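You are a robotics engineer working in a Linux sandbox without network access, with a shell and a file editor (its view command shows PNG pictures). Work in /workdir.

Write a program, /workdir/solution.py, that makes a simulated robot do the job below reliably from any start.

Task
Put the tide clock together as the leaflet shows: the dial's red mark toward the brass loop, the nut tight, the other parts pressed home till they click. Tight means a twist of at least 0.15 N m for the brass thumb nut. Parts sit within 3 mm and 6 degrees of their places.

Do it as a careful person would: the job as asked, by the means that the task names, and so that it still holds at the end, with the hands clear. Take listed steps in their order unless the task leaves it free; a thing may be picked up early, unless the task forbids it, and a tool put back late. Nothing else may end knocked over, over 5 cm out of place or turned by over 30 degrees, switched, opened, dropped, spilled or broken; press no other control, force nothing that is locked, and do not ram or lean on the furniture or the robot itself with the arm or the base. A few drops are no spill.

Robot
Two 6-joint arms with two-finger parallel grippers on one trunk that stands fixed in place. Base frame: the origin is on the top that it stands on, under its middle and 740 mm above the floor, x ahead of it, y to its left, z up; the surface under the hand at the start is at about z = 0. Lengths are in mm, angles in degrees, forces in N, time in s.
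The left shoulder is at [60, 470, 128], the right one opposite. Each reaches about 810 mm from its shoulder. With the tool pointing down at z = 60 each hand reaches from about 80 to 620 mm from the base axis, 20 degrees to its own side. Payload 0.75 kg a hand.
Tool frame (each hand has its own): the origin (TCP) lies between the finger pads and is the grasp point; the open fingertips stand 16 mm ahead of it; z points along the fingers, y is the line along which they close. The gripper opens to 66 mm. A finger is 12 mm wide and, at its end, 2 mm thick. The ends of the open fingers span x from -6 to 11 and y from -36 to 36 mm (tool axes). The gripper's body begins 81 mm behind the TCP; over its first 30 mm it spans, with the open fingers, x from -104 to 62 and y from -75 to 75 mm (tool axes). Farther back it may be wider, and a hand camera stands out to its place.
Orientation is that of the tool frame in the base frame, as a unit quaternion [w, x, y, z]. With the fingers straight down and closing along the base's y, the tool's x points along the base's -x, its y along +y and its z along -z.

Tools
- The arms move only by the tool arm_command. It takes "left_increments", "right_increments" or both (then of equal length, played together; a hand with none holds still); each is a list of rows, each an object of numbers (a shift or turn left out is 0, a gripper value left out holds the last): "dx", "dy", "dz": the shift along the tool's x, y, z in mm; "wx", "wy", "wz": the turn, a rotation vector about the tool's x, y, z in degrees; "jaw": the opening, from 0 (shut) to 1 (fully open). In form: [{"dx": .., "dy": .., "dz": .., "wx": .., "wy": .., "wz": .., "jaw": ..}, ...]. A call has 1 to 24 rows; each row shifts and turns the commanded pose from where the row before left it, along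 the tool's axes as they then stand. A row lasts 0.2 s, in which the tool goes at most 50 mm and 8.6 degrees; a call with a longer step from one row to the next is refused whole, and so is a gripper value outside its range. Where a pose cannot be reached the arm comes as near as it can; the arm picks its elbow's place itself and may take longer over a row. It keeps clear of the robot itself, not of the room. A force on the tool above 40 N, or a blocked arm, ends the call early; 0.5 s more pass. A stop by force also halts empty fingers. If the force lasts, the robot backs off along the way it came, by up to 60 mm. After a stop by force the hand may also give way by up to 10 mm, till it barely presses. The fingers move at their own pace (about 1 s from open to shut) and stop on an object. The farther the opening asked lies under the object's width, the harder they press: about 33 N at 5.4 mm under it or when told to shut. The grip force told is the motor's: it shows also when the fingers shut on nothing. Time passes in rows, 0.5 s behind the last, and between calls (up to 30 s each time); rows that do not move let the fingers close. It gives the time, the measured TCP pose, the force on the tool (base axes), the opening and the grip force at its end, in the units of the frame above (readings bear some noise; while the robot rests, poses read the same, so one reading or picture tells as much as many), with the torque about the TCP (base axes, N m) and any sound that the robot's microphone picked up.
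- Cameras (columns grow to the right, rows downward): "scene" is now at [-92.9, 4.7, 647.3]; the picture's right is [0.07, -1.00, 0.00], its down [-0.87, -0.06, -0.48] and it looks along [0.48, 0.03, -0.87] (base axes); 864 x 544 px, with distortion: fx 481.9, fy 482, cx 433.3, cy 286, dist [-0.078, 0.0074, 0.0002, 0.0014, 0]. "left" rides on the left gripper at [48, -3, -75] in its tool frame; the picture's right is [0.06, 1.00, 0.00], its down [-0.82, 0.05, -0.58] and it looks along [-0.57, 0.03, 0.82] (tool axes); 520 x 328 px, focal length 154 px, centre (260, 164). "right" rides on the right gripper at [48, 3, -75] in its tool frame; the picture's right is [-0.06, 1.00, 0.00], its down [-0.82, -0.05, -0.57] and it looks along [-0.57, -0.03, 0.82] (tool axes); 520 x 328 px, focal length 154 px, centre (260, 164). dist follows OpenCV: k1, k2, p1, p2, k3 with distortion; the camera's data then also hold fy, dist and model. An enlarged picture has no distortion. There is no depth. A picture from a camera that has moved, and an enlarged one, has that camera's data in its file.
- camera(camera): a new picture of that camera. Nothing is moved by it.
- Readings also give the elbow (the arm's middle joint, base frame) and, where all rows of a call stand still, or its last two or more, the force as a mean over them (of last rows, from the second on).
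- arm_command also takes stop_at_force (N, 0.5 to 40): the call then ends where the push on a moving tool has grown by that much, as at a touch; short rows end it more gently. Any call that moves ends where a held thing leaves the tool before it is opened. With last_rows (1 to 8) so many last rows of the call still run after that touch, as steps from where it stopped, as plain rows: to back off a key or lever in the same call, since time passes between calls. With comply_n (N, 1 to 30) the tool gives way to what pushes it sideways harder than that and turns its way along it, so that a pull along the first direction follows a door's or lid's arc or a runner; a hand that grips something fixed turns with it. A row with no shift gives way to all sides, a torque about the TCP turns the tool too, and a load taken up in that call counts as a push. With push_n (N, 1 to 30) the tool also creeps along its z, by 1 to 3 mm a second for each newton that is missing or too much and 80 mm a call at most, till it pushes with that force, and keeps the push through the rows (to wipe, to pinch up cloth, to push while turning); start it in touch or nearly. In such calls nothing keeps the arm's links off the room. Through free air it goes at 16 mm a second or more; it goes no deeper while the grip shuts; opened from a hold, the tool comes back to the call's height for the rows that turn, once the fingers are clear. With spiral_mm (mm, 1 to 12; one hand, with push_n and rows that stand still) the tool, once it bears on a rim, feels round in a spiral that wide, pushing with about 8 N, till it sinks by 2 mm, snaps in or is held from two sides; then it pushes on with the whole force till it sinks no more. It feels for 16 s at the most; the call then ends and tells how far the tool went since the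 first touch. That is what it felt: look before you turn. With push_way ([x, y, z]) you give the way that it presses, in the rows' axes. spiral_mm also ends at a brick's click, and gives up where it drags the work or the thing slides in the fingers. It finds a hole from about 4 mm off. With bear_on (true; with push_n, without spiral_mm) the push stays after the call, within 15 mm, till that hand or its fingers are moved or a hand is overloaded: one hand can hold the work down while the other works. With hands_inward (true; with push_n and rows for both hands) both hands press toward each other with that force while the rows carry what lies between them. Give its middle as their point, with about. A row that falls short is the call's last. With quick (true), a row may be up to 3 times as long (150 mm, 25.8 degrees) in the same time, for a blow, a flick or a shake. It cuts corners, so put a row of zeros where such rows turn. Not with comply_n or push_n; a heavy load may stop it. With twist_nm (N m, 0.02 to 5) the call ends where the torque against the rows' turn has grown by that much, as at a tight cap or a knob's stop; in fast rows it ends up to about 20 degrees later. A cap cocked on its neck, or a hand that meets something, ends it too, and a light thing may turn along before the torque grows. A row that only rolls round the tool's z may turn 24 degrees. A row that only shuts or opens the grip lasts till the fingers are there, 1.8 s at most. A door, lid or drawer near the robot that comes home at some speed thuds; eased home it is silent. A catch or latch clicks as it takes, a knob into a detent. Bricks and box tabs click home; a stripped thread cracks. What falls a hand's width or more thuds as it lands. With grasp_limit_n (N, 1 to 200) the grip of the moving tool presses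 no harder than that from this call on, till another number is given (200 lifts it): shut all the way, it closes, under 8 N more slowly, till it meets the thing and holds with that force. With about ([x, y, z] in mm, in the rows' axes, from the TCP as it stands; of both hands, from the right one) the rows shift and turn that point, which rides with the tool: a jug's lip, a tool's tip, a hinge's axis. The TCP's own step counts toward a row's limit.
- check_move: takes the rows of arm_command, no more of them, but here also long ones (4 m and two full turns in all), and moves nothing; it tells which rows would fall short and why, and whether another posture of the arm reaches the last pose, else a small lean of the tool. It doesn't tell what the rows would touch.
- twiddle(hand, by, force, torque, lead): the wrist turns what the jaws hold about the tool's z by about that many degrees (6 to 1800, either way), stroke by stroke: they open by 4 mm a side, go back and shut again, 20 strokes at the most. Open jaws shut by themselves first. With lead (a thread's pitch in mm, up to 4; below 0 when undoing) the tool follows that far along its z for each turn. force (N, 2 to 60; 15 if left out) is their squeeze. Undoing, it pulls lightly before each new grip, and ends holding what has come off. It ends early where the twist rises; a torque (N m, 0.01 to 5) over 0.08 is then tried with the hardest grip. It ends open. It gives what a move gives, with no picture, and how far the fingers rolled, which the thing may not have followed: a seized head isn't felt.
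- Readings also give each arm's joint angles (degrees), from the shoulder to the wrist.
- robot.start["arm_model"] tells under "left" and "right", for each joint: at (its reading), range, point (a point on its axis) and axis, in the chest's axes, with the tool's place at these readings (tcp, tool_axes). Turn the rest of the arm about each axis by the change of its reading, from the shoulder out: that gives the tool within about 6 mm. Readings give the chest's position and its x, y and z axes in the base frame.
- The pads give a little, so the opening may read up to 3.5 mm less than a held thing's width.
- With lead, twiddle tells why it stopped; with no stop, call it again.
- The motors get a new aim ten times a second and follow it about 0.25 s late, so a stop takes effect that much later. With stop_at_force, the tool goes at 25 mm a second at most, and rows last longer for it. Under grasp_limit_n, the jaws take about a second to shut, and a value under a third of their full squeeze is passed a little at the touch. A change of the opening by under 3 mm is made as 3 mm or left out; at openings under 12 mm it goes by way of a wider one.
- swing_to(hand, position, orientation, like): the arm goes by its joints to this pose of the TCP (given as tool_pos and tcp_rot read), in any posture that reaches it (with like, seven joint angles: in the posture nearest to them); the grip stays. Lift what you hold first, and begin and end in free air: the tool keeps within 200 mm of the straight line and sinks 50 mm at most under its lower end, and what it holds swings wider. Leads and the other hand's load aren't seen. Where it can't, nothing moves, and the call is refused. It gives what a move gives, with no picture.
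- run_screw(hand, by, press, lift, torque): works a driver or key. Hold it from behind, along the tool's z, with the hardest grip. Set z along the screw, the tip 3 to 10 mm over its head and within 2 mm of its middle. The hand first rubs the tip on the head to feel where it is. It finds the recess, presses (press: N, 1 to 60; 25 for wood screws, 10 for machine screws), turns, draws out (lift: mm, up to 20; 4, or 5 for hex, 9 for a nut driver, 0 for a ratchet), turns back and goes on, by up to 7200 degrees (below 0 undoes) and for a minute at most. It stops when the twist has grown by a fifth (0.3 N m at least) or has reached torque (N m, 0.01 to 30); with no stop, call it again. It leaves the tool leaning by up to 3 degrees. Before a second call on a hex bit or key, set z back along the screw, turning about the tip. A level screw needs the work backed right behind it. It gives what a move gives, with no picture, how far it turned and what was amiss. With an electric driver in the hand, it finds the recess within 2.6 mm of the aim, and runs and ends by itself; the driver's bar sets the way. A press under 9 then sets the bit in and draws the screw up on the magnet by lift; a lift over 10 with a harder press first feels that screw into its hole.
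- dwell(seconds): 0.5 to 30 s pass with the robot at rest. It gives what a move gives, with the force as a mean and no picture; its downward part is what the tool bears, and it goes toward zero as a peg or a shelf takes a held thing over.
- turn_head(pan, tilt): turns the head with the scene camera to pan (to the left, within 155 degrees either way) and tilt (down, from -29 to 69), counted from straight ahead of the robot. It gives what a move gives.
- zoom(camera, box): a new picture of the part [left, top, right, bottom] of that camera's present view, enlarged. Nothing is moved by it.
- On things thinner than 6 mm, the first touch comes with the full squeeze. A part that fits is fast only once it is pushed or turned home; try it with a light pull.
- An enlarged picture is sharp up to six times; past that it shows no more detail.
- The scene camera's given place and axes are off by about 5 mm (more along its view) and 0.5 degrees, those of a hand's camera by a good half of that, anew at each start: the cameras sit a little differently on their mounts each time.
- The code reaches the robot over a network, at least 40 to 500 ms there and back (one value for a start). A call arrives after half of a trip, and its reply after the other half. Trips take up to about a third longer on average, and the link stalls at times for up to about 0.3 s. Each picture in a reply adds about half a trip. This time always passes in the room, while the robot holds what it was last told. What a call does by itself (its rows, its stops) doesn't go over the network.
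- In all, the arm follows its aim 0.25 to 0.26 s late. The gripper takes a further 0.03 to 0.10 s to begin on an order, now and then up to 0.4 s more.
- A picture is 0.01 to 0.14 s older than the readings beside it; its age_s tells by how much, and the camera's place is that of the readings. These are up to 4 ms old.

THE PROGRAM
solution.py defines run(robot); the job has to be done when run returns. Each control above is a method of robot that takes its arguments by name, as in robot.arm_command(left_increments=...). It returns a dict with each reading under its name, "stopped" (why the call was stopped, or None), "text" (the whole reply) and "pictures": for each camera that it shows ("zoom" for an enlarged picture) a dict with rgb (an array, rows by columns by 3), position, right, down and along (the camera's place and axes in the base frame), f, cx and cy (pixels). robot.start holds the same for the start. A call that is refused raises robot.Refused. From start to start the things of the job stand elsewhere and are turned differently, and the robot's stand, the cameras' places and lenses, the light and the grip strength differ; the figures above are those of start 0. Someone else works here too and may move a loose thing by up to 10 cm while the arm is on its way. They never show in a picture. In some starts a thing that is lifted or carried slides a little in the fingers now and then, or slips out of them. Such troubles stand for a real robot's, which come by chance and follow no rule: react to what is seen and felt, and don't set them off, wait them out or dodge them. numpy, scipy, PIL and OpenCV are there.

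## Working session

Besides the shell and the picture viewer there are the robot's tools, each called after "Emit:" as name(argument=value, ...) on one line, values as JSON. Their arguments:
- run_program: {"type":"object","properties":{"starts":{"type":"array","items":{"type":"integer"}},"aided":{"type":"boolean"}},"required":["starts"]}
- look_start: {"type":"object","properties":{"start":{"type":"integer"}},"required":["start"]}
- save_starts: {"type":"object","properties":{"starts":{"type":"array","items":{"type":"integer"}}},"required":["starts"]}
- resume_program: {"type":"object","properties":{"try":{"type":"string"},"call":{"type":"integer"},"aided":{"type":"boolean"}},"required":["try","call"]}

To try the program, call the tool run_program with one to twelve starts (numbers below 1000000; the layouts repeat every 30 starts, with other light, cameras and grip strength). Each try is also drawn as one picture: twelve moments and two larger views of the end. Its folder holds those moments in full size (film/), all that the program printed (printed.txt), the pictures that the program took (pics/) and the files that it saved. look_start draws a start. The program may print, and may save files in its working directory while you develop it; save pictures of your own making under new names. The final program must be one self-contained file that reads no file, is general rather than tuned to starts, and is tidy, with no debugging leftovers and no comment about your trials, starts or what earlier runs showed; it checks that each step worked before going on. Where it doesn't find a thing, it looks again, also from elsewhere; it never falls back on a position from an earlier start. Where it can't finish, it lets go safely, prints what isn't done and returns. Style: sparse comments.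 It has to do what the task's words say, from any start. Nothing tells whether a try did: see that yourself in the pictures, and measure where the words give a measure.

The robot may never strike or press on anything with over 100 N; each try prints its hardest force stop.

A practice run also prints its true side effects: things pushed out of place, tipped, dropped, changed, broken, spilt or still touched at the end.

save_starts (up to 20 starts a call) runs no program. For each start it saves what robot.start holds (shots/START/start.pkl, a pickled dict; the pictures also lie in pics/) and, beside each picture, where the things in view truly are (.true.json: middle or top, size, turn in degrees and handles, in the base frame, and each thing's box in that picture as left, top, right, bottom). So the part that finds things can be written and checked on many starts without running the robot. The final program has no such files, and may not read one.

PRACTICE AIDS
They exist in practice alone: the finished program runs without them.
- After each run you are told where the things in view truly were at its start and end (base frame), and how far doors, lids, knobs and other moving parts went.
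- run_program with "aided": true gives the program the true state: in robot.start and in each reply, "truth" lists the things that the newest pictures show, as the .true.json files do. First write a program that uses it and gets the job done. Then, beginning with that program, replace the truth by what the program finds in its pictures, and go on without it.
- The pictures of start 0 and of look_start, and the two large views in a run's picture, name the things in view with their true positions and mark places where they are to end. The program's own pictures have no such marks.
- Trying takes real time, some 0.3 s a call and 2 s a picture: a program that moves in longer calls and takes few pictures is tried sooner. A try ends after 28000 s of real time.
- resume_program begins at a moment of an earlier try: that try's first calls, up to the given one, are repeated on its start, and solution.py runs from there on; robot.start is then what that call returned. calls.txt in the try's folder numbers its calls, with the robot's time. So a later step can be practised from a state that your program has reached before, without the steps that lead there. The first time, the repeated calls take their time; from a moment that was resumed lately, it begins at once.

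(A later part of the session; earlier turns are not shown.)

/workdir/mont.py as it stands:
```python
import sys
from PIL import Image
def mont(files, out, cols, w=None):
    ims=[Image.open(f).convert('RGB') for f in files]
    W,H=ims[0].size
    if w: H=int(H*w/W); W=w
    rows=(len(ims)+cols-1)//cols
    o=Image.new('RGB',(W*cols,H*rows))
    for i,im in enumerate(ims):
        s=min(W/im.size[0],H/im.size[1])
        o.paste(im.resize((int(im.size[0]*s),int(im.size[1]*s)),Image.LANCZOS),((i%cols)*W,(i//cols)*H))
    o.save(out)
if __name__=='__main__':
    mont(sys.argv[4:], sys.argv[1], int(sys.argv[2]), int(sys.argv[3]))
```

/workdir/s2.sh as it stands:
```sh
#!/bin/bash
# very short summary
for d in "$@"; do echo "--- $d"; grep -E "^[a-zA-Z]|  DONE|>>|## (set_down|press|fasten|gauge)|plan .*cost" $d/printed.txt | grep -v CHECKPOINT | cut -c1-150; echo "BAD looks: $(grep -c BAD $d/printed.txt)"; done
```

```bash
cd /workdir && ./s2.sh runs/031_start{1,4,5,6,7,9,13} | cut -c1-120 | grep -v "^=====" | head -220
```

```text
--- runs/031_start1
    plan cell [209.  46.] -> [430.  39.] cost 9.8 left lean 0 twists [24, 23] span 548
    plan cell [209.  46.] -> [142.   0.] cost 9.2 left lean 18 twists [19, -5] span 556
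  ## gauge left call 23 t 6
    >> 65 arm_command heard: snap
  DONE cell miss [ 0.1   0.01  0.01 -0.37] call 76 t 87 real 115
    plan movement [204. 129.] -> [381.  30.] cost 0.1 left lean 0 twists [7, 32] span 560
    >> 123 arm_command heard: snap
  DONE movement miss [ 0.2  -0.01  0.02 -0.18] call 134 t 153 real 194
    plan dial [420. 239.] -> [381.  30.] cost 0.5 left lean 0 twists [-33, -57] span 569
  DONE dial miss [ 0.82  0.01  0.02 -0.12] call 195 t 219 real 279
    plan nut [ 82. 250.] -> [381.  30.] cost 0.3 left lean 0 twists [-1, -107] span 566
  DONE nut miss [0. 0. 0. 0.] call 368 t 427 real 506
    plan hand [ 141. -169.] -> [378.  35.] cost 3.3 right lean 18 twists [71, 39] span 564
  ## gauge right call 371 t 427
  ## press hand call 445 t 525
    >> 458 arm_command heard: snap
  DONE hand miss [ 0.12  0.03  0.01 -0.48] call 467 t 552 real 638
    plan rim [ 395. -214.] -> [377.  34.] cost 0.2 right lean 0 twists [8, 38] span 566
  ## press rim call 534 t 626
    >> 560 arm_command heard: snap
  DONE rim miss [ 0.14 -0.05  0.07  0.  ] call 575 t 686 real 767
The clock is together.
BAD looks: 14
--- runs/031_start4
    plan cell [273. 357.] -> [374. 131.] cost 14.5 left lean 0 twists [-120, -128] span 446
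    plan cell [273. 357.] -> [142. -75.] cost 13.3 left lean 0 twists [-120, 6] span 565
    plan cell [273. 357.] -> [190. -95.] cost 14.9 left lean 10 twists [-100, -124] span 565
    plan cell [273. 357.] -> [ 142. -125.] cost 16.2 left lean 18 twists [-83, -125] span 563
    plan cell [273. 357.] -> [158. 145.] cost 13.3 left lean 0 twists [-120, -5] span 360
    plan cell [273. 357.] -> [ 190. -145.] cost 17.6 left lean 18 twists [-83, -144] span 578
    plan cell [273. 357.] -> [ 142. -175.] cost 20.5 left lean 18 twists [-83, 162] span 592
  ## gauge left call 23 t 7
    >> 59 arm_command heard: snap
  DONE cell miss [ 0.42  0.02  0.03 -0.14] call 70 t 84 real 113
    plan movement [349. 344.] -> [327. 143.] cost 0.2 left lean 0 twists [-42, -36] span 441
    >> 88 arm_command stopped in row 7 (left hand): the held thing left the tool; the commanded pose is now the measured
movement: stopped in row 7 (left hand): the held thing left the tool; the commanded pose is now the measured one
    plan movement [357. 283.] -> [327. 143.] cost 0.3 left lean 0 twists [53, -36] span 441
    >> 138 arm_command heard: snap
  DONE movement miss [ 0.57 -0.07  0.01 -0.01] call 149 t 182 real 229
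    plan dial [261. 503.] -> [327. 144.] cost 0.2 left lean 0 twists [-34, -36] span 453
  DONE dial miss [ 0.39 -0.02  0.    0.08] call 208 t 250 real 311
    plan nut [110. 269.] -> [327. 144.] cost 0.2 left lean 0 twists [4, -106] span 449
  DONE nut miss [ 0. -0.  0.  0.] call 365 t 443 real 545
    plan hand [120.  48.] -> [325. 145.] cost 0.3 left lean 0 twists [22, -36] span 450
    >> 403 arm_command heard: snap
  DONE hand miss [ 0.69 -0.    0.01  0.01] call 414 t 501 real 611
    plan rim [ 340. -120.] -> [325. 145.] cost 1.9 left lean 10 twists [-67, -45] span 369
  ## press rim call 462 t 562
  ## gauge right call 462 t 562
    >> 497 arm_command heard: snap
  DONE rim miss [ 0.2  -0.05  0.05  0.  ] call 511 t 646 real 748
The clock is together.
BAD looks: 7
--- runs/031_start5
    plan cell [ 195. -193.] -> [366.  47.] cost 2.0 right lean 0 twists [-133, -32] span 573
  ## gauge right call 23 t 8
    >> 65 arm_command heard: snap
  DONE cell miss [ 0.42 -0.01  0.03  0.03] call 76 t 96 real 133
    plan movement [144.  50.] -> [317.  38.] cost 0.3 left lean 0 twists [-59, 20] span 520
  ## gauge left call 79 t 96
    >> 120 arm_command heard: snap
  DONE movement miss [ 0.18 -0.01  0.03 -0.04] call 131 t 174 real 221
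    plan dial [265. 320.] -> [317.  36.] cost 1.1 left lean 0 twists [52, 112] span 528
  DONE dial miss [ 0.48 -0.    0.05  0.31] call 187 t 244 real 305
    plan nut [ 44. 145.] -> [317.  37.] cost 0.2 left lean 0 twists [9, -118] span 527
  DONE nut miss [0. 0. 0. 0.] call 347 t 451 real 536
    plan hand [ 108. -157.] -> [315.  39.] cost 1.2 right lean 10 twists [36, 55] span 570
    >> 386 arm_command heard: snap
  DONE hand miss [0.3  0.04 0.01 0.03] call 397 t 512 real 603
    plan rim [ 351. -207.] -> [314.  37.] cost 0.0 right lean 0 twists [-11, 13] span 563
  ## press rim call 459 t 593
    >> 482 arm_command heard: snap
  DONE rim miss [ 0.03 -0.08  0.05  0.  ] call 497 t 655 real 748
The clock is together.
BAD looks: 7
--- runs/031_start6
    plan cell [ 200. -144.] -> [443.  27.] cost 3.7 right lean 10 twists [24, 147] span 567
  ## gauge right call 27 t 9
    >> 72 arm_command heard: snap
  DONE cell miss [ 0.06 -0.    0.02  0.81] call 83 t 137 real 163
    plan movement [233.  -8.] -> [391.  30.] cost 0.2 left lean 0 twists [-1, 37] span 566
  ## gauge left call 86 t 137
    >> 126 arm_command heard: snap
  DONE movement miss [ 0.35  0.    0.03 -0.13] call 137 t 234 real 266
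    plan dial [341. 226.] -> [390.  30.] cost 0.8 left lean 0 twists [-35, -51] span 574
  DONE dial miss [ 0.62 -0.06  0.08  0.13] call 215 t 357 real 386
    plan nut [137. 254.] -> [390.  31.] cost 0.4 left lean 0 twists [-10, -121] span 570
  DONE nut miss [0. 0. 0. 0.] call 393 t 647 real 675
    plan hand [ 249. -224.] -> [387.  34.] cost 4.7 right lean 18 twists [-20, -138] span 566
    >> 431 arm_command heard: snap
  DONE hand miss [ 0.4   0.01  0.02 -0.17] call 443 t 734 real 758
    plan rim [ 405. -194.] -> [387.  34.] cost 0.2 right lean 0 twists [7, 39] span 566
  ## press rim call 494 t 817
    >> 520 arm_command heard: snap
  DONE rim miss [ 0.13 -0.08  0.09  0.  ] call 535 t 897 real 888
The clock is together.
BAD looks: 11
--- runs/031_start7
    plan cell [164.  34.] -> [402.  81.] cost 0.2 left lean 0 twists [48, 32] span 488
  ## gauge left call 27 t 7
    >> 71 arm_command heard: snap
  DONE cell miss [ 0.27  0.02  0.03 -0.25] call 82 t 97 real 131
    plan movement [135. 199.] -> [350.  88.] cost 0.1 left lean 0 twists [2, 42] span 497
    >> 125 arm_command heard: snap
  DONE movement miss [0.27 0.02 0.01 0.04] call 136 t 163 real 208
    plan dial [338. 307.] -> [350.  88.] cost 0.2 left lean 0 twists [20, -47] span 507
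  DONE dial miss [ 0.87 -0.    0.04 -0.  ] call 196 t 232 real 289
    plan nut [ 85. 105.] -> [350.  88.] cost 0.2 left lean 0 twists [-25, -117] span 504
  DONE nut miss [ 0. -0.  0.  0.] call 355 t 429 real 515
    plan hand [ 90. -80.] -> [348.  92.] cost 1.3 left lean 0 twists [66, -67] span 501
    >> 393 arm_command heard: snap
  DONE hand miss [0.2  0.02 0.02 0.3 ] call 404 t 490 real 588
    plan rim [ 379. -147.] -> [348.  91.] cost 1.0 right lean 0 twists [37, 74] span 573
  ## gauge right call 407 t 490
  ## press rim call 460 t 571
    >> 482 arm_command heard: snap
  DONE rim miss [ 0.07 -0.06  0.05  0.  ] call 496 t 627 real 721
The clock is together.
BAD looks: 10
--- runs/031_start9
    plan cell [163.  51.] -> [382. 193.] cost 1.7 left lean 0 twists [32, -33] span 460
  ## gauge left call 23 t 9
cell: the case isn't where it was
    plan cell [163.  50.] -> [383. 191.] cost 3.9 left lean 10 twists [27, -30] span 493
  ## gauge left call 36 t 45
    >> 79 arm_command heard: snap
  DONE cell miss [ 0.22 -0.02  0.01 -0.04] call 90 t 143 real 166
    plan movement [158. 259.] -> [370. 142.] cost 0.4 left lean 0 twists [66, -31] span 469
    >> 105 arm_command stopped in row 6 (left hand): the held thing left the tool; the commanded pose is now the measure
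movement: stopped in row 6 (left hand): the held thing left the tool; the commanded pose is now the measured one
    >> 108 arm_command heard: thud
    plan movement [255. 360.] -> [370. 142.] cost 4.8 left lean 10 twists [-24, -28] span 500
movement: the case or the movement can't be made out
  ## set_down left movement  call 147 t 235
    plan movement [143. 169.] -> [370. 142.] cost 0.1 left lean 0 twists [1, -31] span 469
    >> 197 arm_command heard: snap
  DONE movement miss [ 0.61 -0.04  0.02  0.28] call 208 t 331 real 371
    plan dial [373. 391.] -> [370. 142.] cost 0.2 left lean 0 twists [13, 58] span 480
  DONE dial miss [ 0.62 -0.06  0.08  0.14] call 272 t 425 real 467
    plan nut [230.  77.] -> [371. 143.] cost 0.2 left lean 0 twists [-7, -111] span 477
  DONE nut miss [0. 0. 0. 0.] call 433 t 672 real 729
    plan hand [145. -55.] -> [368. 146.] cost 0.4 left lean 0 twists [-44, 58] span 475
    >> 468 arm_command heard: snap
  DONE hand miss [0.57 0.   0.01 0.05] call 479 t 743 real 796
    plan rim [ 405. -107.] -> [367. 145.] cost 3.8 left lean 18 twists [-41, -32] span 379
  ## press rim call 530 t 820
  ## gauge right call 530 t 820
    >> 565 arm_command heard: snap
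  DONE rim miss [ 0.16 -0.08  0.03  0.  ] call 579 t 918 real 945
The clock is together.
BAD looks: 14
--- runs/031_start13
    plan cell [ 221. -196.] -> [385. 102.] cost 21.8 right lean 18 twists [-14, 156] span 578
    plan cell [ 221. -196.] -> [ 142. -112.] cost 14.1 right lean 0 twists [159, -3] span 386
    plan cell [ 142. -112.] -> [385. 102.] cost 0.9 left lean 10 twists [20, 37] span 436
    plan cell [ 221. -196.] -> [ 142. -162.] cost 14.1 right lean 0 twists [159, -5] span 340
    plan cell [ 142. -162.] -> [385. 102.] cost 3.6 right lean 18 twists [-10, -24] span 583
    plan cell [ 221. -196.] -> [ 142. -212.] cost 14.1 right lean 0 twists [159, -8] span 295
    plan cell [ 142. -212.] -> [385. 102.] cost 3.6 right lean 18 twists [-17, -24] span 583
    plan cell [ 221. -196.] -> [235. 232.] cost inf
    plan cell [ 221. -196.] -> [ 172. -252.] cost 14.1 right lean 0 twists [159, 2] span 272
    plan cell [ 172. -252.] -> [385. 102.] cost 3.6 right lean 18 twists [5, -24] span 583
    plan cell [ 221. -196.] -> [ 235. -242.] cost 14.1 right lean 0 twists [159, -8] span 310
    plan cell [ 235. -242.] -> [385. 102.] cost 3.6 right lean 18 twists [-16, -24] span 583
  ## gauge right call 23 t 8
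  ## set_down right cell  call 43 t 70
    plan cell [ 143. -112.] -> [385. 102.] cost 10.7 left lean 10 twists [20, 36] span 435
    plan cell [ 143. -112.] -> [ 165. -135.] cost 11.4 right lean 0 twists [-6, 9] span 371
  ## gauge left call 63 t 105
    >> 107 arm_command heard: snap
  DONE cell miss [ 0.06  0.01  0.04 -0.43] call 118 t 202 real 220
    plan movement [115. 323.] -> [334. 105.] cost 3.6 left lean 10 twists [12, 50] span 446
    >> 155 arm_command heard: snap
  DONE movement miss [ 0.19 -0.01  0.05  0.55] call 166 t 276 real 296
    plan dial [300. 345.] -> [334. 105.] cost 0.2 left lean 0 twists [-1, -47] span 485
  DONE dial miss [ 0.76 -0.05  0.05  0.05] call 223 t 360 real 377
    plan nut [156.  44.] -> [334. 105.] cost 0.2 left lean 0 twists [6, -117] span 481
  DONE nut miss [0. 0. 0. 0.] call 390 t 622 real 651
    plan hand [139. 188.] -> [332. 108.] cost 0.9 left lean 0 twists [-103, -46] span 481
    >> 426 arm_command heard: snap
  DONE hand miss [0.29 0.02 0.02 0.02] call 437 t 693 real 719
    plan rim [ 346. -150.] -> [332. 108.] cost 1.3 right lean 10 twists [20, 56] span 571
  ## press rim call 486 t 773
    >> 512 arm_command heard: snap
  DONE rim miss [ 0.26 -0.07  0.07  0.  ] call 526 t 847 real 857
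The clock is together.
BAD looks: 7
```

```bash
cd /workdir && awk '/===== hand/{f=1} f' runs/031_start0/printed.txt | cut -c1-190 | head -90
```

```text
===== hand
CHECKPOINT hand call 360
  ## locate case call 361 t 463
    look 103 scene dial sup 1.00 mark 1.00 n 147 chi 1 [-0.0 0.0 0.0 | 0.0 -0.0 0.0] at [352.7  63.6  29. ] -88.0   TRUE [353.  67.  29.] -88.0 0
    look 104 scene case sup 0.92 mark 0.89 n 79 chi 1 [0.1 0.0 -0.0 | -0.0 -0.0 -0.0] at [352.8  63.1   0. ] -88.0   TRUE [353.  66.   0.] -88.0 0
  ## locate hand call 362 t 463
    look 105 scene hand sup 0.95 mark 0.95 n 96 chi 2 [0.1 -0.0 -0.1 | -0.0 -0.0 0.0] at [  98.5 -188.7   -0.1] -65.3   TRUE [ 101. -187.    0.] -65.0 0
  ## bring hand call 363 t 463
    plan hand [  98. -189.] -> [353.  63.] cost 4.3 right lean 18 twists [67, 45] span 580
  ## pick right hand  call 363 t 463
  ## gauge right call 363 t 463
    look 106 right rim sup 1.00 mark 1.00 n 158 chi 5 [-3.0 -1.7 -0.2 | 0.5 2.8 -1.8] at [ 371.7 -161.6   -0.1] -1.8   TRUE [ 376. -156.    0.] -80.0 0
    look 107 right rim sup 1.00 mark 1.00 n 160 chi 1 [-0.5 -0.0 0.1 | -0.1 0.3 -0.7] at [ 376.2 -159.5    0.2] -0.6   TRUE [ 376. -156.    0.] -80.0 0
    look 108 right rim sup 0.95 mark 0.95 n 150 chi 2 [-0.7 0.3 0.1 | 0.1 0.1 -0.9] at [ 376.2 -159.     0.1] -0.9   TRUE [ 376. -156.    0.] -80.0 0
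    look 109 right hand sup 0.99 mark 0.99 n 92 chi 3 [-0.5 -0.3 0.8 | 0.4 0.2 -0.8] at [ 100.3 -189.     0.8] -65.9   TRUE [ 101. -187.    0.] -65.0 0
    look 110 right hand sup 1.00 mark 1.00 n 89 chi 4 [-0.3 0.1 0.4 | 0.2 0.1 -0.1] at [ 101.2 -189.     0.4] -65.2   TRUE [ 101. -187.    0.] -65.0 0
      step 378 r [0.7 0.1 -0.0 | -0.7 -0.2 0.4] z 22.5 F [ 1.1 -1.3  1.2]
      step 379 r [-0.2 0.8 0.5 | -0.5 0.4 -0.0] z 21.0 F [-0.5  0.7  0.7]
      step 380 r [1.0 -0.1 0.5 | -0.8 0.1 0.0] z 21.0 F [-0.4  0.3 -0.9]
      step 381 r [0.8 -0.4 0.4 | -0.9 0.1 -0.1] z 20.9 F [-0.8 -0.8 -0.7]
      step 382 r [0.7 -0.3 0.5 | -0.9 0.1 -0.1] z 21.0 F [ 1.1 -1.   0.3]
      step 383 r [0.6 -0.1 0.5 | -1.0 0.2 0.0] z 21.0 F [ 1.3 -0.7 -0.1]
    grasp hand 13.5 [0.2 0.1 0.7 | -0.9 0.1 -0.1]
    look 111 right hand sup 0.98 mark 0.98 n 48 chi 2 [-0.0 0.2 -0.2 | 0.6 -0.6 -0.3] at [ 100.5 -188.4   26.1] -65.4   TRUE [  99. -186.   26.] -65.0 0
    held True [-0.1 0.1 0.2 | 0.1 -0.8 0.3] w 13.5
  ## insert right hand call 386 t 506
  ## approach right hand call 386 t 506
    >> 389 arm_command stopped in row 9 (right hand): the held thing left the tool; the commanded pose is now the measured one
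hand: stopped in row 9 (right hand): the held thing left the tool; the commanded pose is now the measured one
  ## locate case call 393 t 519
    look 112 scene dial sup 1.00 mark 1.00 n 147 chi 1 [-0.0 -0.0 0.0 | 0.0 -0.0 -0.0] at [354.7  64.2  29. ] -87.8   TRUE [353.  67.  29.] -88.0 0
    look 113 scene case sup 0.92 mark 0.89 n 79 chi 1 [0.0 -0.0 -0.0 | -0.0 -0.0 -0.0] at [354.8  63.7   0. ] -87.8   TRUE [353.  66.   0.] -88.0 0
  ## locate hand call 394 t 519
  ## survey scene  hand call 395 t 519
    look 114 scene hand sup 0.37 mark 0.37 n 93 chi 2 [0.3 -0.2 -0.0 | 0.0 -0.0 1.7] at [162.1 -73.6  -0. ] -81.2 probe BAD TRUE [174. -44.  -2.] -168.0 90
    look 115 scene hand sup 0.34 mark 0.34 n 93 chi 3 [0.2 -0.7 -0.0 | 0.0 -0.0 1.7] at [162.1 -73.6  -0. ] -81.2 probe BAD TRUE [174. -44.  -2.] -168.0 90
    look 116 scene hand sup 0.34 mark 0.34 n 90 chi 2 [0.2 -0.8 -0.0 | 0.0 0.0 -2.9] at [606.7  57.2  -0. ] 63.2 probe BAD TRUE [174. -44.  -2.] -168.0 90
    look 117 scene hand sup 0.33 mark 0.33 n 90 chi 5 [1.0 -1.4 -0.0 | 0.0 0.0 -5.3] at [606.7  57.3  -0. ] 63.3 probe BAD TRUE [174. -44.  -2.] -168.0 90
    look 118 scene hand sup 0.20 mark 0.20 n 85 chi 3 [-1.3 1.4 -1.0 | 4.1 5.8 1.0] at [386.1  64.1  50.3] 100.1 probe BAD TRUE [174. -44.  -2.] -168.0 90
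    look 119 scene hand sup 0.17 mark 0.17 n 71 chi 0 [-0.2 0.2 -0.1 | 1.1 -0.6 0.2] at [288.6  19.7  34.2] 15.3 probe BAD TRUE [174. -44.  -2.] -168.0 90
    look 120 scene hand sup 0.10 mark 0.10 n 48 chi 4 [-1.0 3.1 -0.2 | 2.1 -2.8 -3.2] at [275.4  86.6  32. ] -40.3 probe BAD TRUE [174. -44.  -2.] -168.0 90
    look 121 scene hand sup 0.29 mark 0.29 n 77 chi 1 [-0.1 0.1 0.1 | -3.7 -2.2 0.1] at [300.2 122.   35.6] 150.2 probe BAD TRUE [174. -44.  -2.] -168.0 90
    look 122 scene hand sup 0.15 mark 0.15 n 67 chi 2 [-1.2 1.2 -0.8 | 4.3 -3.4 0.4] at [301.4   2.7  38.7] 27.6 probe BAD TRUE [174. -44.  -2.] -168.0 90
    look 123 scene hand sup 0.16 mark 0.16 n 38 chi 3 [-3.3 2.3 -2.2 | 2.2 0.3 -0.7] at [296.5   6.7  30. ] 22.2 probe BAD TRUE [174. -44.  -2.] -168.0 90
    look 124 scene hand sup 0.31 mark 0.31 n 67 chi 4 [1.0 -1.5 0.0 | -1.1 -1.0 4.7] at [359.   57.9  45.4] -85.7 probe BAD TRUE [174. -44.  -2.] -168.0 90
    look 125 scene hand sup 0.00 mark 0.00 n 28 chi 1 [-0.9 0.1 -0.5 | -0.4 -0.0 0.2] at [291.7 115.4  31.6] 162.9 probe BAD TRUE [174. -44.  -2.] -168.0 90
    look 126 scene hand sup 0.13 mark 0.13 n 45 chi 2 [-2.4 -2.0 -2.1 | -0.1 1.0 1.2] at [319.4 133.7  32. ] 133.5 probe BAD TRUE [174. -44.  -2.] -168.0 90
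    look 127 scene hand sup 0.35 mark 0.35 n 63 chi 1 [1.3 1.7 0.6 | 0.0 -2.2 -1.7] at [391.   -3.7  39.5] -41.8 probe BAD TRUE [174. -44.  -2.] -168.0 90
    look 128 scene hand sup 0.23 mark 0.23 n 43 chi 1 [-0.2 -0.2 -0.6 | -0.8 1.0 -0.0] at [364.9  61.   31.6] -85.4 probe BAD TRUE [174. -44.  -2.] -168.0 90
    look 129 scene hand sup 0.35 mark 0.35 n 92 chi 3 [0.5 0.6 0.4 | 2.5 6.2 -1.1] at [382.4  82.4  40.1] 160.5 probe BAD TRUE [174. -44.  -2.] -168.0 90
    look 130 scene hand sup 0.23 mark 0.23 n 30 chi 2 [-2.4 -2.2 -2.1 | 0.6 -1.1 -0.0] at [318.2 133.4  30.1] 134.7 probe BAD TRUE [174. -44.  -2.] -168.0 90
    look 131 scene hand sup 0.40 mark 0.40 n 67 chi 5 [-0.9 -0.8 -0.9 | 2.2 -10.0 -1.8] at [410.8  13.5  38.6] -25.6 probe BAD TRUE [174. -44.  -2.] -168.0 90
    look 132 scene hand sup 0.24 mark 0.24 n 85 chi 2 [-0.4 2.2 -0.2 | 2.9 4.3 0.3] at [402.9  65.2  35. ] -102.2 probe BAD TRUE [174. -44.  -2.] -168.0 90
    look 133 scene hand sup 0.32 mark 0.32 n 81 chi 2 [-0.4 -0.6 -0.8 | -6.2 0.1 1.3] at [394.3  62.2  39.6] 99.2 probe BAD TRUE [174. -44.  -2.] -168.0 90
    look 134 scene hand sup 0.19 mark 0.19 n 75 chi 3 [-2.1 -0.3 -1.9 | 2.4 0.1 2.8] at [401.5  69.1  33.3] -72.5 probe BAD TRUE [174. -44.  -2.] -168.0 90
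    look 135 scene hand sup 0.32 mark 0.32 n 63 chi 0 [0.4 -0.9 -0.1 | -0.9 -1.9 -0.1] at [417.9 103.2  39.4] -163.9 probe BAD TRUE [174. -44.  -2.] -168.0 90
    look 136 scene hand sup 0.33 mark 0.33 n 67 chi 2 [-1.5 -1.5 -1.2 | 0.2 4.8 -1.0] at [433.7  52.7  33.5] 144.6 probe BAD TRUE [174. -44.  -2.] -168.0 90
    look 137 scene hand sup 0.38 mark 0.38 n 34 chi 1 [-0.8 0.9 -0.9 | -2.8 0.2 0.8] at [432.7  75.   31.3] 168.6 probe BAD TRUE [174. -44.  -2.] -168.0 90
    look 138 scene hand sup 0.21 mark 0.21 n 84 chi 8 [-0.3 0.6 -1.2 | 3.1 12.3 2.6] at [399.6  68.8  36.3] -103.6 probe BAD TRUE [174. -44.  -2.] -168.0 90
  ## survey scene  hand call 422 t 552
    look 139 scene hand sup 0.35 mark 0.35 n 93 chi 3 [-1.3 -0.8 -0.0 | 0.0 0.0 1.5] at [162.5 -72.6  -0. ] -81.4 probe BAD TRUE [174. -44.  -2.] -168.0 90
    look 140 scene hand sup 0.35 mark 0.35 n 93 chi 3 [-3.0 -0.5 -0.0 | 0.0 0.0 1.5] at [162.6 -72.6  -0. ] -81.4 probe BAD TRUE [174. -44.  -2.] -168.0 90
    look 141 scene hand sup 0.20 mark 0.20 n 86 chi 2 [-3.3 1.5 -0.0 | 0.0 0.0 2.5] at [593.3  69.2  -0. ] 81.3 probe BAD TRUE [174. -44.  -2.] -168.0 90
    look 142 scene hand sup 0.32 mark 0.32 n 90 chi 2 [0.0 0.0 -0.0 | 0.0 0.0 -3.4] at [608.4  55.1  -0. ] 60.2 probe BAD TRUE [174. -44.  -2.] -168.0 90
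    look 143 scene hand sup 0.20 mark 0.20 n 89 chi 8 [0.2 0.3 -0.5 | 12.8 -1.0 -0.1] at [389.5  66.7  50.8] -100.8 probe BAD TRUE [174. -44.  -2.] -168.0 90
    look 144 scene hand sup 0.19 mark 0.19 n 63 chi 7 [0.3 5.2 0.5 | -2.7 -8.8 0.1] at [272.9  57.   40. ] -17.3 probe BAD TRUE [174. -44.  -2.] -168.0 90
    look 145 scene hand sup 0.13 mark 0.13 n 61 chi 4 [-0.4 4.4 -0.0 | 1.8 -2.8 -2.9] at [275.4  87.9  32.2] -40.0 probe BAD TRUE [174. -44.  -2.] -168.0 90
    look 146 scene hand sup 0.25 mark 0.25 n 76 chi 0 [-0.5 -0.4 -0.4 | -1.1 1.6 -1.0] at [307.5 128.9  35.6] 141.8 probe BAD TRUE [174. -44.  -2.] -168.0 90
    look 147 scene hand sup 0.22 mark 0.22 n 64 chi 4 [-1.5 3.3 -1.1 | 4.5 -5.5 0.6] at [294.3  11.2  38.4] 20.1 probe BAD TRUE [174. -44.  -2.] -168.0 90
    look 148 scene hand sup 0.27 mark 0.27 n 41 chi 5 [-2.5 -1.6 -1.5 | 7.0 1.6 -3.4] at [310.3  -2.5  30.7] 32.2 probe BAD TRUE [174. -44.  -2.] -168.0 90
    look 149 scene hand sup 0.23 mark 0.23 n 77 chi 3 [0.3 -1.5 0.2 | -2.1 -4.1 3.2] at [359.8  60.4  45.6] -87.7 probe BAD TRUE [174. -44.  -2.] -168.0 90
    look 150 scene hand sup 0.14 mark 0.14 n 51 chi 2 [-1.6 2.1 -0.8 | 1.1 -2.8 -2.7] at [281.3 101.5  31.4] -50.0 probe BAD TRUE [174. -44.  -2.] -168.0 90
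    look 151 scene hand sup 0.24 mark 0.24 n 54 chi 6 [-4.7 -3.1 -3.3 | -2.8 1.6 2.8] at [316.5 132.5  30.8] 135.5 probe BAD TRUE [174. -44.  -2.] -168.0 90
    look 152 scene hand sup 0.41 mark 0.41 n 63 chi 3 [-1.3 -0.2 -1.3 | 3.4 -4.3 -2.5] at [391.5  -2.1  37.6] -43.5 probe BAD TRUE [174. -44.  -2.] -168.0 90
    look 153 scene hand sup 0.43 mark 0.43 n 14 chi 1 [0.4 0.1 0.1 | -0.3 2.7 0.4] at [364.4  62.1  32.2] -85.1 probe BAD TRUE [174. -44.  -2.] -168.0 90
    look 154 scene hand sup 0.42 mark 0.42 n 19 chi 5 [0.8 -0.0 -0.2 | 2.7 10.1 -1.6] at [359.6  72.   32. ] -89.6 probe BAD TRUE [174. -44.  -2.] -168.0 90
    look 155 scene hand sup 0.26 mark 0.26 n 27 chi 2 [-3.4 -2.0 -2.3 | 1.7 1.1 0.8] at [326.5 138.1  29.9] 127.9 probe BAD TRUE [174. -44.  -2.] -168.0 90
    look 156 scene hand sup 0.39 mark 0.39 n 56 chi 6 [-1.5 -2.4 -1.6 | 1.8 -9.2 -2.0] at [408.5  11.6  37.9] -28.3 probe BAD TRUE [174. -44.  -2.] -168.0 90
    look 157 scene hand sup 0.22 mark 0.22 n 46 chi 8 [0.8 -1.4 0.1 | -9.2 -8.9 -0.5] at [401.2  65.7  32.3] 101.2 probe BAD TRUE [174. -44.  -2.] -168.0 90
    look 158 scene hand sup 0.42 mark 0.42 n 78 chi 14 [-0.1 -1.5 -0.9 | -9.2 14.9 0.1] at [393.9  63.1  39.5] 100.4 probe BAD TRUE [174. -44.  -2.] -168.0 90
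    look 159 scene hand sup 0.33 mark 0.33 n 96 chi 1 [-0.3 -0.5 0.1 | -2.0 -0.2 0.0] at [387.4  79.9  32.3] -176.9 probe BAD TRUE [174. -44.  -2.] -168.0 90
    look 160 scene hand sup 0.33 mark 0.33 n 63 chi 1 [-0.3 0.8 -0.5 | -2.7 -1.9 0.6] at [414.7 110.6  39. ] -160.3 probe BAD TRUE [174. -44.  -2.] -168.0 90
    look 161 scene hand sup 0.33 mark 0.33 n 70 chi 1 [-0.7 -0.3 -0.8 | -0.3 0.1 1.9] at [433.9  54.9  33.9] 146.8 probe BAD TRUE [174. -44.  -2.] -168.0 90
    look 162 scene hand sup 0.20 mark 0.20 n 83 chi 1 [-1.5 0.6 -1.1 | -3.0 -1.4 0.1] at [400.8  70.3  35.9] -104.8 probe BAD TRUE [174. -44.  -2.] -168.0 90
    look 163 scene hand sup 0.21 mark 0.21 n 91 chi 1 [-0.8 0.2 -0.8 | -3.3 0.8 -1.2] at [399.9  69.9  36.7] -103.9 probe BAD TRUE [174. -44.  -2.] -168.0 90
  ## survey scene  hand call 449 t 583
    look 164 scene hand sup 0.31 mark 0.31 n 93 chi 2 [-1.7 -0.8 -0.0 | -0.0 -0.0 1.9] at [160.4 -74.3  -0. ] -80.9 probe BAD TRUE [174. -44.  -2.] -168.0 90
    look 165 scene hand sup 0.34 mark 0.34 n 93 chi 3 [-1.8 -0.3 -0.0 | -0.0 -0.0 1.7] at [160.2 -74.2  -0. ] -81.2 probe BAD TRUE [174. -44.  -2.] -168.0 90
    look 166 scene hand sup 0.25 mark 0.25 n 89 chi 1 [1.2 0.3 0.0 | -0.0 -0.0 -1.0] at [594.   70.9   0. ] 77.9 probe BAD TRUE [174. -44.  -2.] -168.0 90
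    look 167 scene hand sup 0.32 mark 0.32 n 90 chi 18 [-14.5 0.9 -0.1 | -0.0 0.0 -4.0] at [605.8  61.3  -0.1] 69.8 probe BAD TRUE [174. -44.  -2.] -168.0 90
```

```bash
cd /workdir && python3 mont.py v/a.png 3 520 runs/031_start0/L111.jpg runs/031_start0/L114.jpg runs/031_start0/L1026.jpg runs/031_start0/L1030.jpg runs/031_start0/L110.jpg runs/031_start0/L105.jpg; grep -h "left the tool\|slipped" runs/02[89]*/printed.txt runs/031*/printed.txt | grep -v ">>" | cut -c1-100; awk '/===== movement/{f=1} f' runs/031_start9/printed.txt | grep -v "      step" | cut -c1-190 | head -90
```

```text
rim: stopped in row 6 (right hand): the held thing left the tool; the commanded pose is now the meas
movement: stopped in row 4 (left hand): the held thing left the tool; the commanded pose is now the 
cell: stopped in row 1 (left hand): the held thing left the tool; the commanded pose is now the meas
dial: stopped in row 6 (left hand): the held thing left the tool; the commanded pose is now the meas
hand: stopped in row 9 (right hand): the held thing left the tool; the commanded pose is now the mea
movement: stopped in row 7 (left hand): the held thing left the tool; the commanded pose is now the 
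movement: stopped in row 6 (left hand): the held thing left the tool; the commanded pose is now the 
===== movement
CHECKPOINT movement call 90
  ## locate case call 91 t 143
    look 37 scene case sup 0.92 mark 0.97 n 380 chi 0 [0.0 0.0 -0.0 | 0.0 -0.0 0.0] at [370.2 142.   -0. ] -15.9   TRUE [369. 139.   0.] -16.0 0
  ## locate movement call 92 t 143
    look 38 scene movement sup 0.92 mark 0.75 n 106 chi 3 [-0.0 0.0 0.0 | -0.0 0.0 -0.0] at [158.4 259.4   0. ] 48.2   TRUE [157. 256.   0.] 138.0 0
  ## bring movement call 93 t 143
    plan movement [158. 259.] -> [370. 142.] cost 0.4 left lean 0 twists [66, -31] span 469
  ## pick left movement  call 93 t 143
    look 39 left movement sup 0.92 mark 0.96 n 106 chi 3 [0.0 -0.1 -0.2 | 0.0 -0.0 0.3] at [158.4 259.3  -0.2] 48.4   TRUE [157. 256.   0.] 138.0 0
    look 40 left movement sup 0.89 mark 0.86 n 106 chi 1 [-0.0 0.1 0.0 | 0.0 -0.1 0.0] at [158.3 259.5   0. ] 48.3   TRUE [157. 256.   0.] 138.0 0
    grasp movement 52.9 [0.2 0.5 -1.0 | 0.9 0.4 -0.1]
    >> 105 arm_command stopped in row 6 (left hand): the held thing left the tool; the commanded pose is now the measured one
movement: stopped in row 6 (left hand): the held thing left the tool; the commanded pose is now the measured one
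    >> 108 arm_command heard: thud
  ## locate case call 109 t 176
    look 41 scene case sup 0.93 mark 0.97 n 380 chi 0 [0.0 -0.0 -0.0 | 0.0 -0.0 0.0] at [370.2 142.   -0. ] -15.9   TRUE [369. 139.   0.] -16.0 0
  ## locate movement call 110 t 176
  ## survey scene  movement call 111 t 176
    look 42 scene movement sup 0.93 mark 0.79 n 106 chi 5 [-0.2 0.1 -0.1 | -0.0 -0.0 0.7] at [254.7 360.4  -0.1] 0.7 probe  TRUE [254. 357.   0.] -90.0 0
    look 43 scene movement sup 0.92 mark 0.75 n 106 chi 4 [-0.0 -0.1 -0.1 | -0.0 -0.0 -0.0] at [254.6 360.3  -0.1] 0.7   TRUE [254. 357.   0.] -90.0 0
  ## bring movement call 113 t 176
    plan movement [255. 360.] -> [370. 142.] cost 4.8 left lean 10 twists [-24, -28] span 500
  ## pick left movement  call 113 t 176
    look 44 left movement sup 0.87 mark 0.53 n 108 chi 2 [0.0 -0.2 0.3 | -0.1 0.1 0.0] at [254.6 360.2   0.3] 0.7   TRUE [254. 357.   0.] -90.0 0
    look 45 left movement sup 0.87 mark 0.61 n 106 chi 1 [0.0 -0.0 0.1 | -0.0 0.0 -0.0] at [254.6 360.3   0.1] 0.7   TRUE [254. 357.   0.] -90.0 0
    grasp movement 52.9 [-0.7 0.8 0.8 | 0.5 0.6 -0.2]
    look 46 left movement sup 0.86 mark 0.61 n 93 chi 0 [-0.1 -0.0 -0.2 | -0.2 0.4 -0.1] at [254.2 362.1  25.3] 0.9   TRUE [253. 359.  25.] -89.0 0
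    held True [0.1 -0.0 0.2 | 0.2 0.4 0.1] w 52.9
  ## insert left movement call 129 t 204
  ## approach left movement call 129 t 204
    look 47 left case sup 0.97 mark 1.00 n 203 chi 2 [0.4 0.1 0.3 | -0.0 -0.1 0.0] at [370.6 142.2   0.3] -15.9   TRUE [369. 139.   0.] -16.0 0
    look 48 left movement sup 0.67 mark 0.75 n 93 chi 1 [-0.0 -0.1 0.1 | 0.2 0.3 0.1] at [369.8 143.5  70.8] -15.6   TRUE [368. 139.  70.] -106.0 1
    held True [0.0 -0.1 -0.1 | -0.1 0.4 -0.1] w 52.9
    look 49 left case sup 0.90 mark 0.95 n 154 chi 1 [-0.0 -0.2 0.1 | 0.0 0.1 -0.1] at [370.3 141.9   0.1] -16.0   TRUE [369. 139.   0.] -16.0 0
    look 50 left movement sup 0.61 mark 0.68 n 92 chi 2 [-2.5 0.6 -1.3 | 1.2 4.5 -0.4] at [368.7 140.9  24.4] -16.3 slip6  TRUE [369. 137.  19.] -106.0 1
    held True [2.3 -0.1 1.7 | 0.1 4.7 0.5] w 52.9
    look 51 left case sup 0.94 mark 1.00 n 136 chi 1 [-0.2 -0.0 -0.2 | 0.0 -0.0 -0.0] at [370.1 142.   -0.2] -16.0   TRUE [369. 139.   0.] -16.0 0
    look 52 left movement sup 0.51 mark 0.54 n 92 chi 1 [-0.9 0.0 1.4 | -0.1 1.3 -0.2] at [368.6 142.3  21.7] -16.4 slip6 BAD TRUE [369. 138.  13.] -106.0 6
    held False [0.0 0.0 0.0 | 0.0 0.0 0.0] w 52.9
movement: the case or the movement can't be made out
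  ## set_down left movement  call 147 t 235
    look 53 left movement sup 0.94 mark 0.79 n 96 chi 7 [1.1 -2.7 -7.8 | -4.9 -1.6 0.3] at [145.9 165.3  67.4] -76.2 slip6  TRUE [143. 165.  64.] -167.0 7
    held True [-3.4 0.2 7.5 | -0.4 -5.1 -0.5] w 52.9
  ## locate case call 161 t 261
    look 54 scene case sup 0.93 mark 0.97 n 380 chi 1 [0.1 0.2 0.0 | 0.0 -0.0 0.1] at [370.2 142.2  -0. ] -16.0   TRUE [369. 139.   0.] -16.0 0
  ## locate movement call 162 t 261
    look 55 scene movement sup 0.78 mark 0.64 n 106 chi 1 [-0.0 -0.3 0.0 | 0.0 0.0 0.1] at [142.7 169.    0. ] -75.9   TRUE [141. 166.   0.] -166.0 0
  ## bring movement call 163 t 261
    plan movement [143. 169.] -> [370. 142.] cost 0.1 left lean 0 twists [1, -31] span 469
  ## pick left movement  call 163 t 261
    look 56 left movement sup 0.83 mark 0.82 n 106 chi 1 [0.2 -0.1 -0.0 | 0.0 -0.1 -0.1] at [142.9 169.   -0. ] -76.0   TRUE [141. 166.   0.] -166.0 0
    look 57 left movement sup 0.88 mark 0.82 n 106 chi 1 [-0.0 -0.1 -0.1 | 0.0 -0.0 -0.1] at [142.7 169.   -0.1] -76.0   TRUE [141. 166.   0.] -166.0 0
    grasp movement 52.9 [-0.5 -0.2 0.1 | 0.7 -0.0 -0.1]
    look 58 left movement sup 0.89 mark 0.68 n 91 chi 0 [0.0 -0.2 -0.1 | 0.5 -0.1 0.0] at [142.2 168.5  26.1] -76.1   TRUE [141. 165.  26.] -166.0 0
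    held True [-0.2 -0.0 0.1 | -0.2 0.4 -0.0] w 52.9
  ## insert left movement call 174 t 280
  ## approach left movement call 174 t 280
    look 59 left case sup 0.90 mark 1.00 n 211 chi 0 [-0.0 -0.1 -0.1 | 0.0 -0.0 0.1] at [370.2 142.2  -0.1] -15.9   TRUE [369. 139.   0.] -16.0 0
    look 60 left movement sup 0.66 mark 0.68 n 90 chi 4 [0.4 0.1 -0.3 | -0.3 -0.7 -0.2] at [368.4 142.4  68.5] -16.2   TRUE [367. 139.  69.] -106.0 1
    held True [-0.3 0.2 0.3 | 0.0 -0.7 0.2] w 52.9
    look 61 left case sup 0.81 mark 1.00 n 153 chi 9 [0.4 -0.4 0.7 | 0.0 0.0 -0.1] at [370.6 141.9   0.7] -16.0   TRUE [369. 139.   0.] -16.0 0
    look 62 left movement sup 0.51 mark 0.71 n 90 chi 1 [0.0 0.1 0.1 | 0.1 0.1 -0.4] at [370.6 140.4  26.4] -16.6   TRUE [368. 137.  26.] -106.0 0
    held True [0.0 0.1 -0.1 | -0.1 0.1 0.3] w 52.9
    >> 197 arm_command heard: snap
  ## release left movement call 197 t 316
  ## withdraw left movement call 199 t 319
    look 63 left case sup 0.90 mark 1.00 n 278 chi 3 [-0.2 0.4 -0.5 | 0.0 0.0 0.1] at [370.2 142.4  -0.6] -15.9   TRUE [369. 139.   0.] -16.0 0
    look 64 left movement sup 0.62 mark 0.71 n 98 chi 2 [-0.0 0.1 -0.1 | -0.0 -0.0 0.4] at [370.4 143.   11.3] -15.6   TRUE [369. 138.  11.] -106.0 0
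  ## locate case call 207 t 331
    look 65 scene case sup 0.88 mark 1.00 n 338 chi 0 [0.0 -0.2 -0.0 | 0.0 -0.0 -0.0] at [370.3 142.2  -0. ] -15.9   TRUE [369. 139.   0.] -16.0 0
  DONE movement miss [ 0.61 -0.04  0.02  0.28] call 208 t 331 real 371
===== dial
CHECKPOINT dial call 208
  ## locate case call 209 t 331
    look 66 scene case sup 0.88 mark 0.97 n 338 chi 0 [-0.0 -0.0 -0.0 | 0.0 -0.0 -0.0] at [370.3 142.2  -0. ] -15.9   TRUE [369. 139.   0.] -16.0 0
    look 67 scene movement sup 0.93 mark 0.86 n 90 chi 6 [0.1 -0.4 -0.1 | -0.1 -0.0 0.1] at [370.5 142.4  11.3] -15.6   TRUE [369. 138.  11.] -106.0 0
  ## locate dial call 210 t 331
    look 68 scene dial sup 1.00 mark 1.00 n 226 chi 1 [-0.1 0.1 -0.0 | 0.0 -0.0 0.0] at [373.1 391.3  -0. ] 61.8   TRUE [373. 387.   0.] 62.0 0
  ## bring dial call 211 t 331
    plan dial [373. 391.] -> [370. 142.] cost 0.2 left lean 0 twists [13, 58] span 480
  ## pick left dial  call 211 t 331
    look 69 left dial sup 0.98 mark 1.00 n 214 chi 3 [0.1 -0.8 0.1 | -0.1 0.0 0.0] at [373.2 390.5   0.1] 61.8   TRUE [373. 387.   0.] 62.0 0
    look 70 left dial sup 0.99 mark 1.00 n 169 chi 3 [0.1 0.4 0.1 | 0.0 0.0 -0.1] at [373.3 391.7   0.1] 61.7   TRUE [373. 387.   0.] 62.0 0
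    grasp dial 22.9 [-0.8 0.4 0.1 | 0.3 0.6 -0.1]
    look 71 left dial sup 0.93 mark 1.00 n 134 chi 0 [0.0 0.0 -0.2 | 0.2 0.2 -0.0] at [371.4 391.7  23.9] 61.7   TRUE [371. 388.  24.] 61.0 1
    held True [-0.0 0.0 0.2 | -0.1 0.2 0.0] w 22.9
  ## insert left dial call 222 t 351
  ## approach left dial call 222 t 351
    look 72 scene case sup 0.91 mark 1.00 n 160 chi 1 [0.1 0.1 -0.0 | 0.0 -0.0 0.0] at [370.3 142.2  -0.1] -15.9   TRUE [369. 139.   0.] -16.0 0
```

View /workdir/v/a.png

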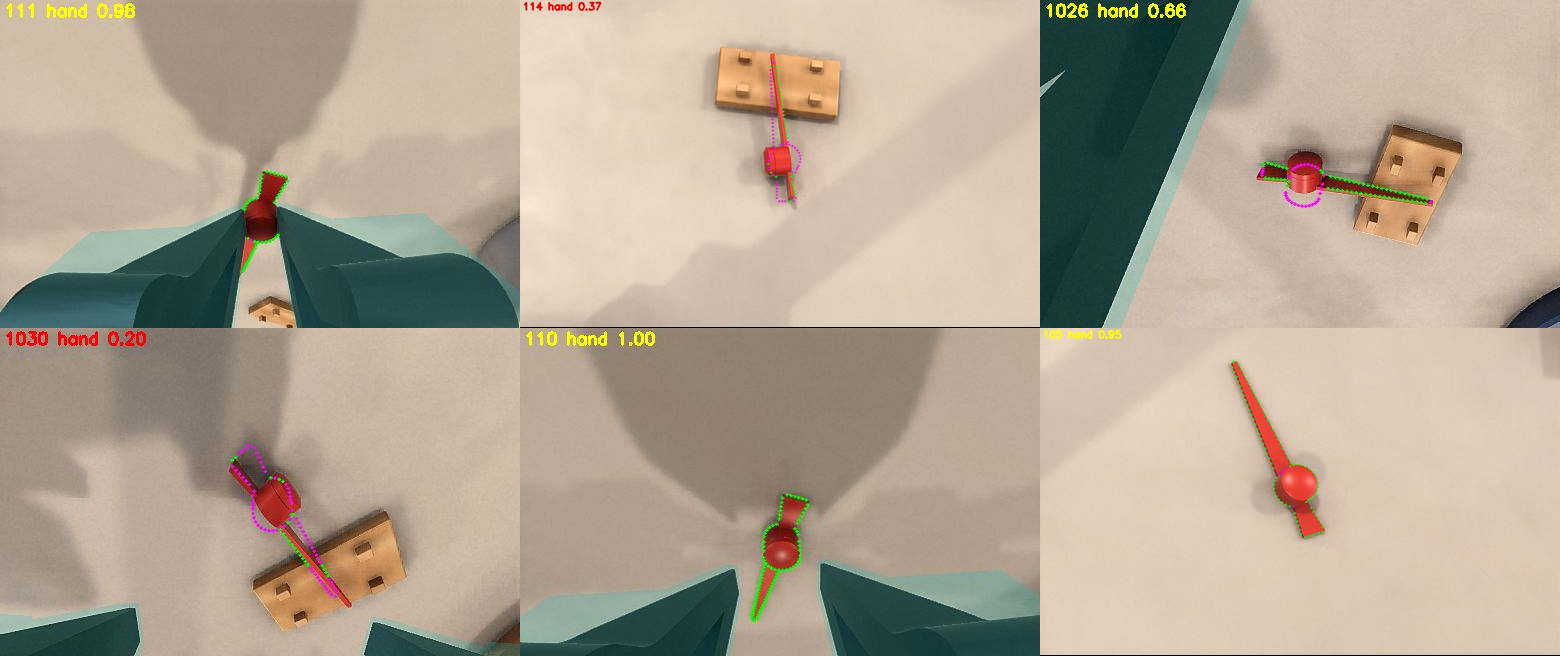

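```bash
cd /workdir && sed -n 100,112p runs/031_start9/calls.txt | cut -c1-400; ls runs/031_start9 | grep -v "^L" ; ls runs/031_start9/film | head -20; sed -n 385,394p runs/031_start0/calls.txt | cut -c1-300; sed -n 52,85p src/d_view.py
```

```text
100 158.8 s arm_command
101 160.3 s arm_command
102 161.8 s arm_command
103 163.3 s arm_command
104 165.5 s arm_command
105 167.9 s arm_command
106 169.8 s arm_command
107 174.5 s arm_command
108 176.4 s arm_command
109 176.8 s camera
110 177.5 s zoom
111 178.2 s camera
112 178.9 s zoom
calls.txt
ck_cell.pkl
ck_dial.pkl
ck_hand.pkl
ck_movement.pkl
ck_nut.pkl
ck_rim.pkl
film
film.png
pics
printed.txt
rec.pkl
solution.py
00_0s.png
01_41s.png
02_85s.png
03_143s.png
04_189s.png
05_291s.png
06_425s.png
07_499s.png
08_617s.png
09_710s.png
10_820s.png
11_919s.png
385 506.2 s arm_command
386 506.4 s zoom
387 508.3 s arm_command
388 509.6 s arm_command
389 512.5 s arm_command
390 513.8 s arm_command
391 517.1 s arm_command
392 518.8 s arm_command
393 519.0 s camera
394 519.4 s zoom
    def outline(self, shape, T, others=()):
        """The visible samples of a shape at T: base points, pixels, outward normals, kinds."""
        eye = self.T[:3, 3]
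        P, along, out, kind, shows = shape.samples(apply(inv(T), eye))
        P, along, out = apply(T, P), along @ T[:3, :3].T, out @ T[:3, :3].T
        for other, To in others:
            shows &= ~other.hides(apply(inv(To), P), apply(inv(To), eye), 1.0)
        uv = self.project(P)
        normal = unit(self.project(P + 0.1 * along) - uv)[:, ::-1] * [1, -1]
        normal *= np.where(((self.project(P + 0.1 * out) - uv) * normal).sum(1) < 0, -1, 1)[:, None]
        keep = shows & self.free(uv)
        return P[keep], uv[keep], normal[keep], kind[keep]

    def edges(self, uv, normal, kind, radius):
        """For each sample, the distance along its normal to the best edge, and that edge's worth."""
        s = np.arange(-np.ceil(radius) - 3, np.ceil(radius) + 3.1, 0.5)
        line = uv[:, None] + s[None, :, None] * normal[:, None]
        tangent = (normal[:, ::-1] * [1, -1])[:, None]
        rgb = sum(cv2.remap(self.smooth, (line + k * tangent).astype(np.float32), None,
                            cv2.INTER_LINEAR, borderMode=cv2.BORDER_REPLICATE) for k in (-1.5, 0, 1.5)) / 3
        lg = np.log(rgb + 14)
        step = lg[:, :-6] - lg[:, 6:]
        signed = np.einsum("nsc,nc->ns", step, CHANNELS[np.minimum(kind, WARM)])
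        strength = np.where((kind == ANY)[:, None], 0.7 * np.linalg.norm(step, axis=2), signed)
        slope = np.linalg.norm(rgb[:, 2:-4] - rgb[:, 4:-2], axis=2)
        s = s[3:-3]
        mid = slope[:, 1:-1]
        peak = (mid >= slope[:, :-2]) & (mid > slope[:, 2:])
        worth = np.tanh(np.maximum(strength[:, 1:-1] - 0.04, 0) / 0.3) * peak
        i = np.argmax(worth * np.exp(-0.7 * (s[1:-1] / radius) ** 2), axis=1)
        n = np.arange(len(uv))
        a, b, c = slope[n, i], slope[n, i + 1], slope[n, i + 2]
        fine = np.clip(0.5 * (a - c) / np.minimum(a - 2 * b + c, -1e-6), -0.5, 0.5)
        return s[i + 1] + 0.5 * fine, worth[n, i]
```

```bash
cd /workdir && cat off.py; python3 mont.py v/a.png 3 520 runs/031_start9/L04{8,9}.jpg runs/031_start9/L05{0,2,3}.jpg runs/031_start9/L062.jpg
```

```text
import glob,json,pickle
from dv import sheet
for f in sorted(glob.glob('/workdir/src/*.py')): exec(open(f).read())
exec(open('/workdir/dbg.py').read())
def shot(s):
    st=pickle.load(open(f'/workdir/shots/{s}/start.pkl','rb')); t=json.load(open(f'/workdir/shots/{s}/pics/000_scene.true.json'))
    return st,(t if isinstance(t,list) else t['things'])
```

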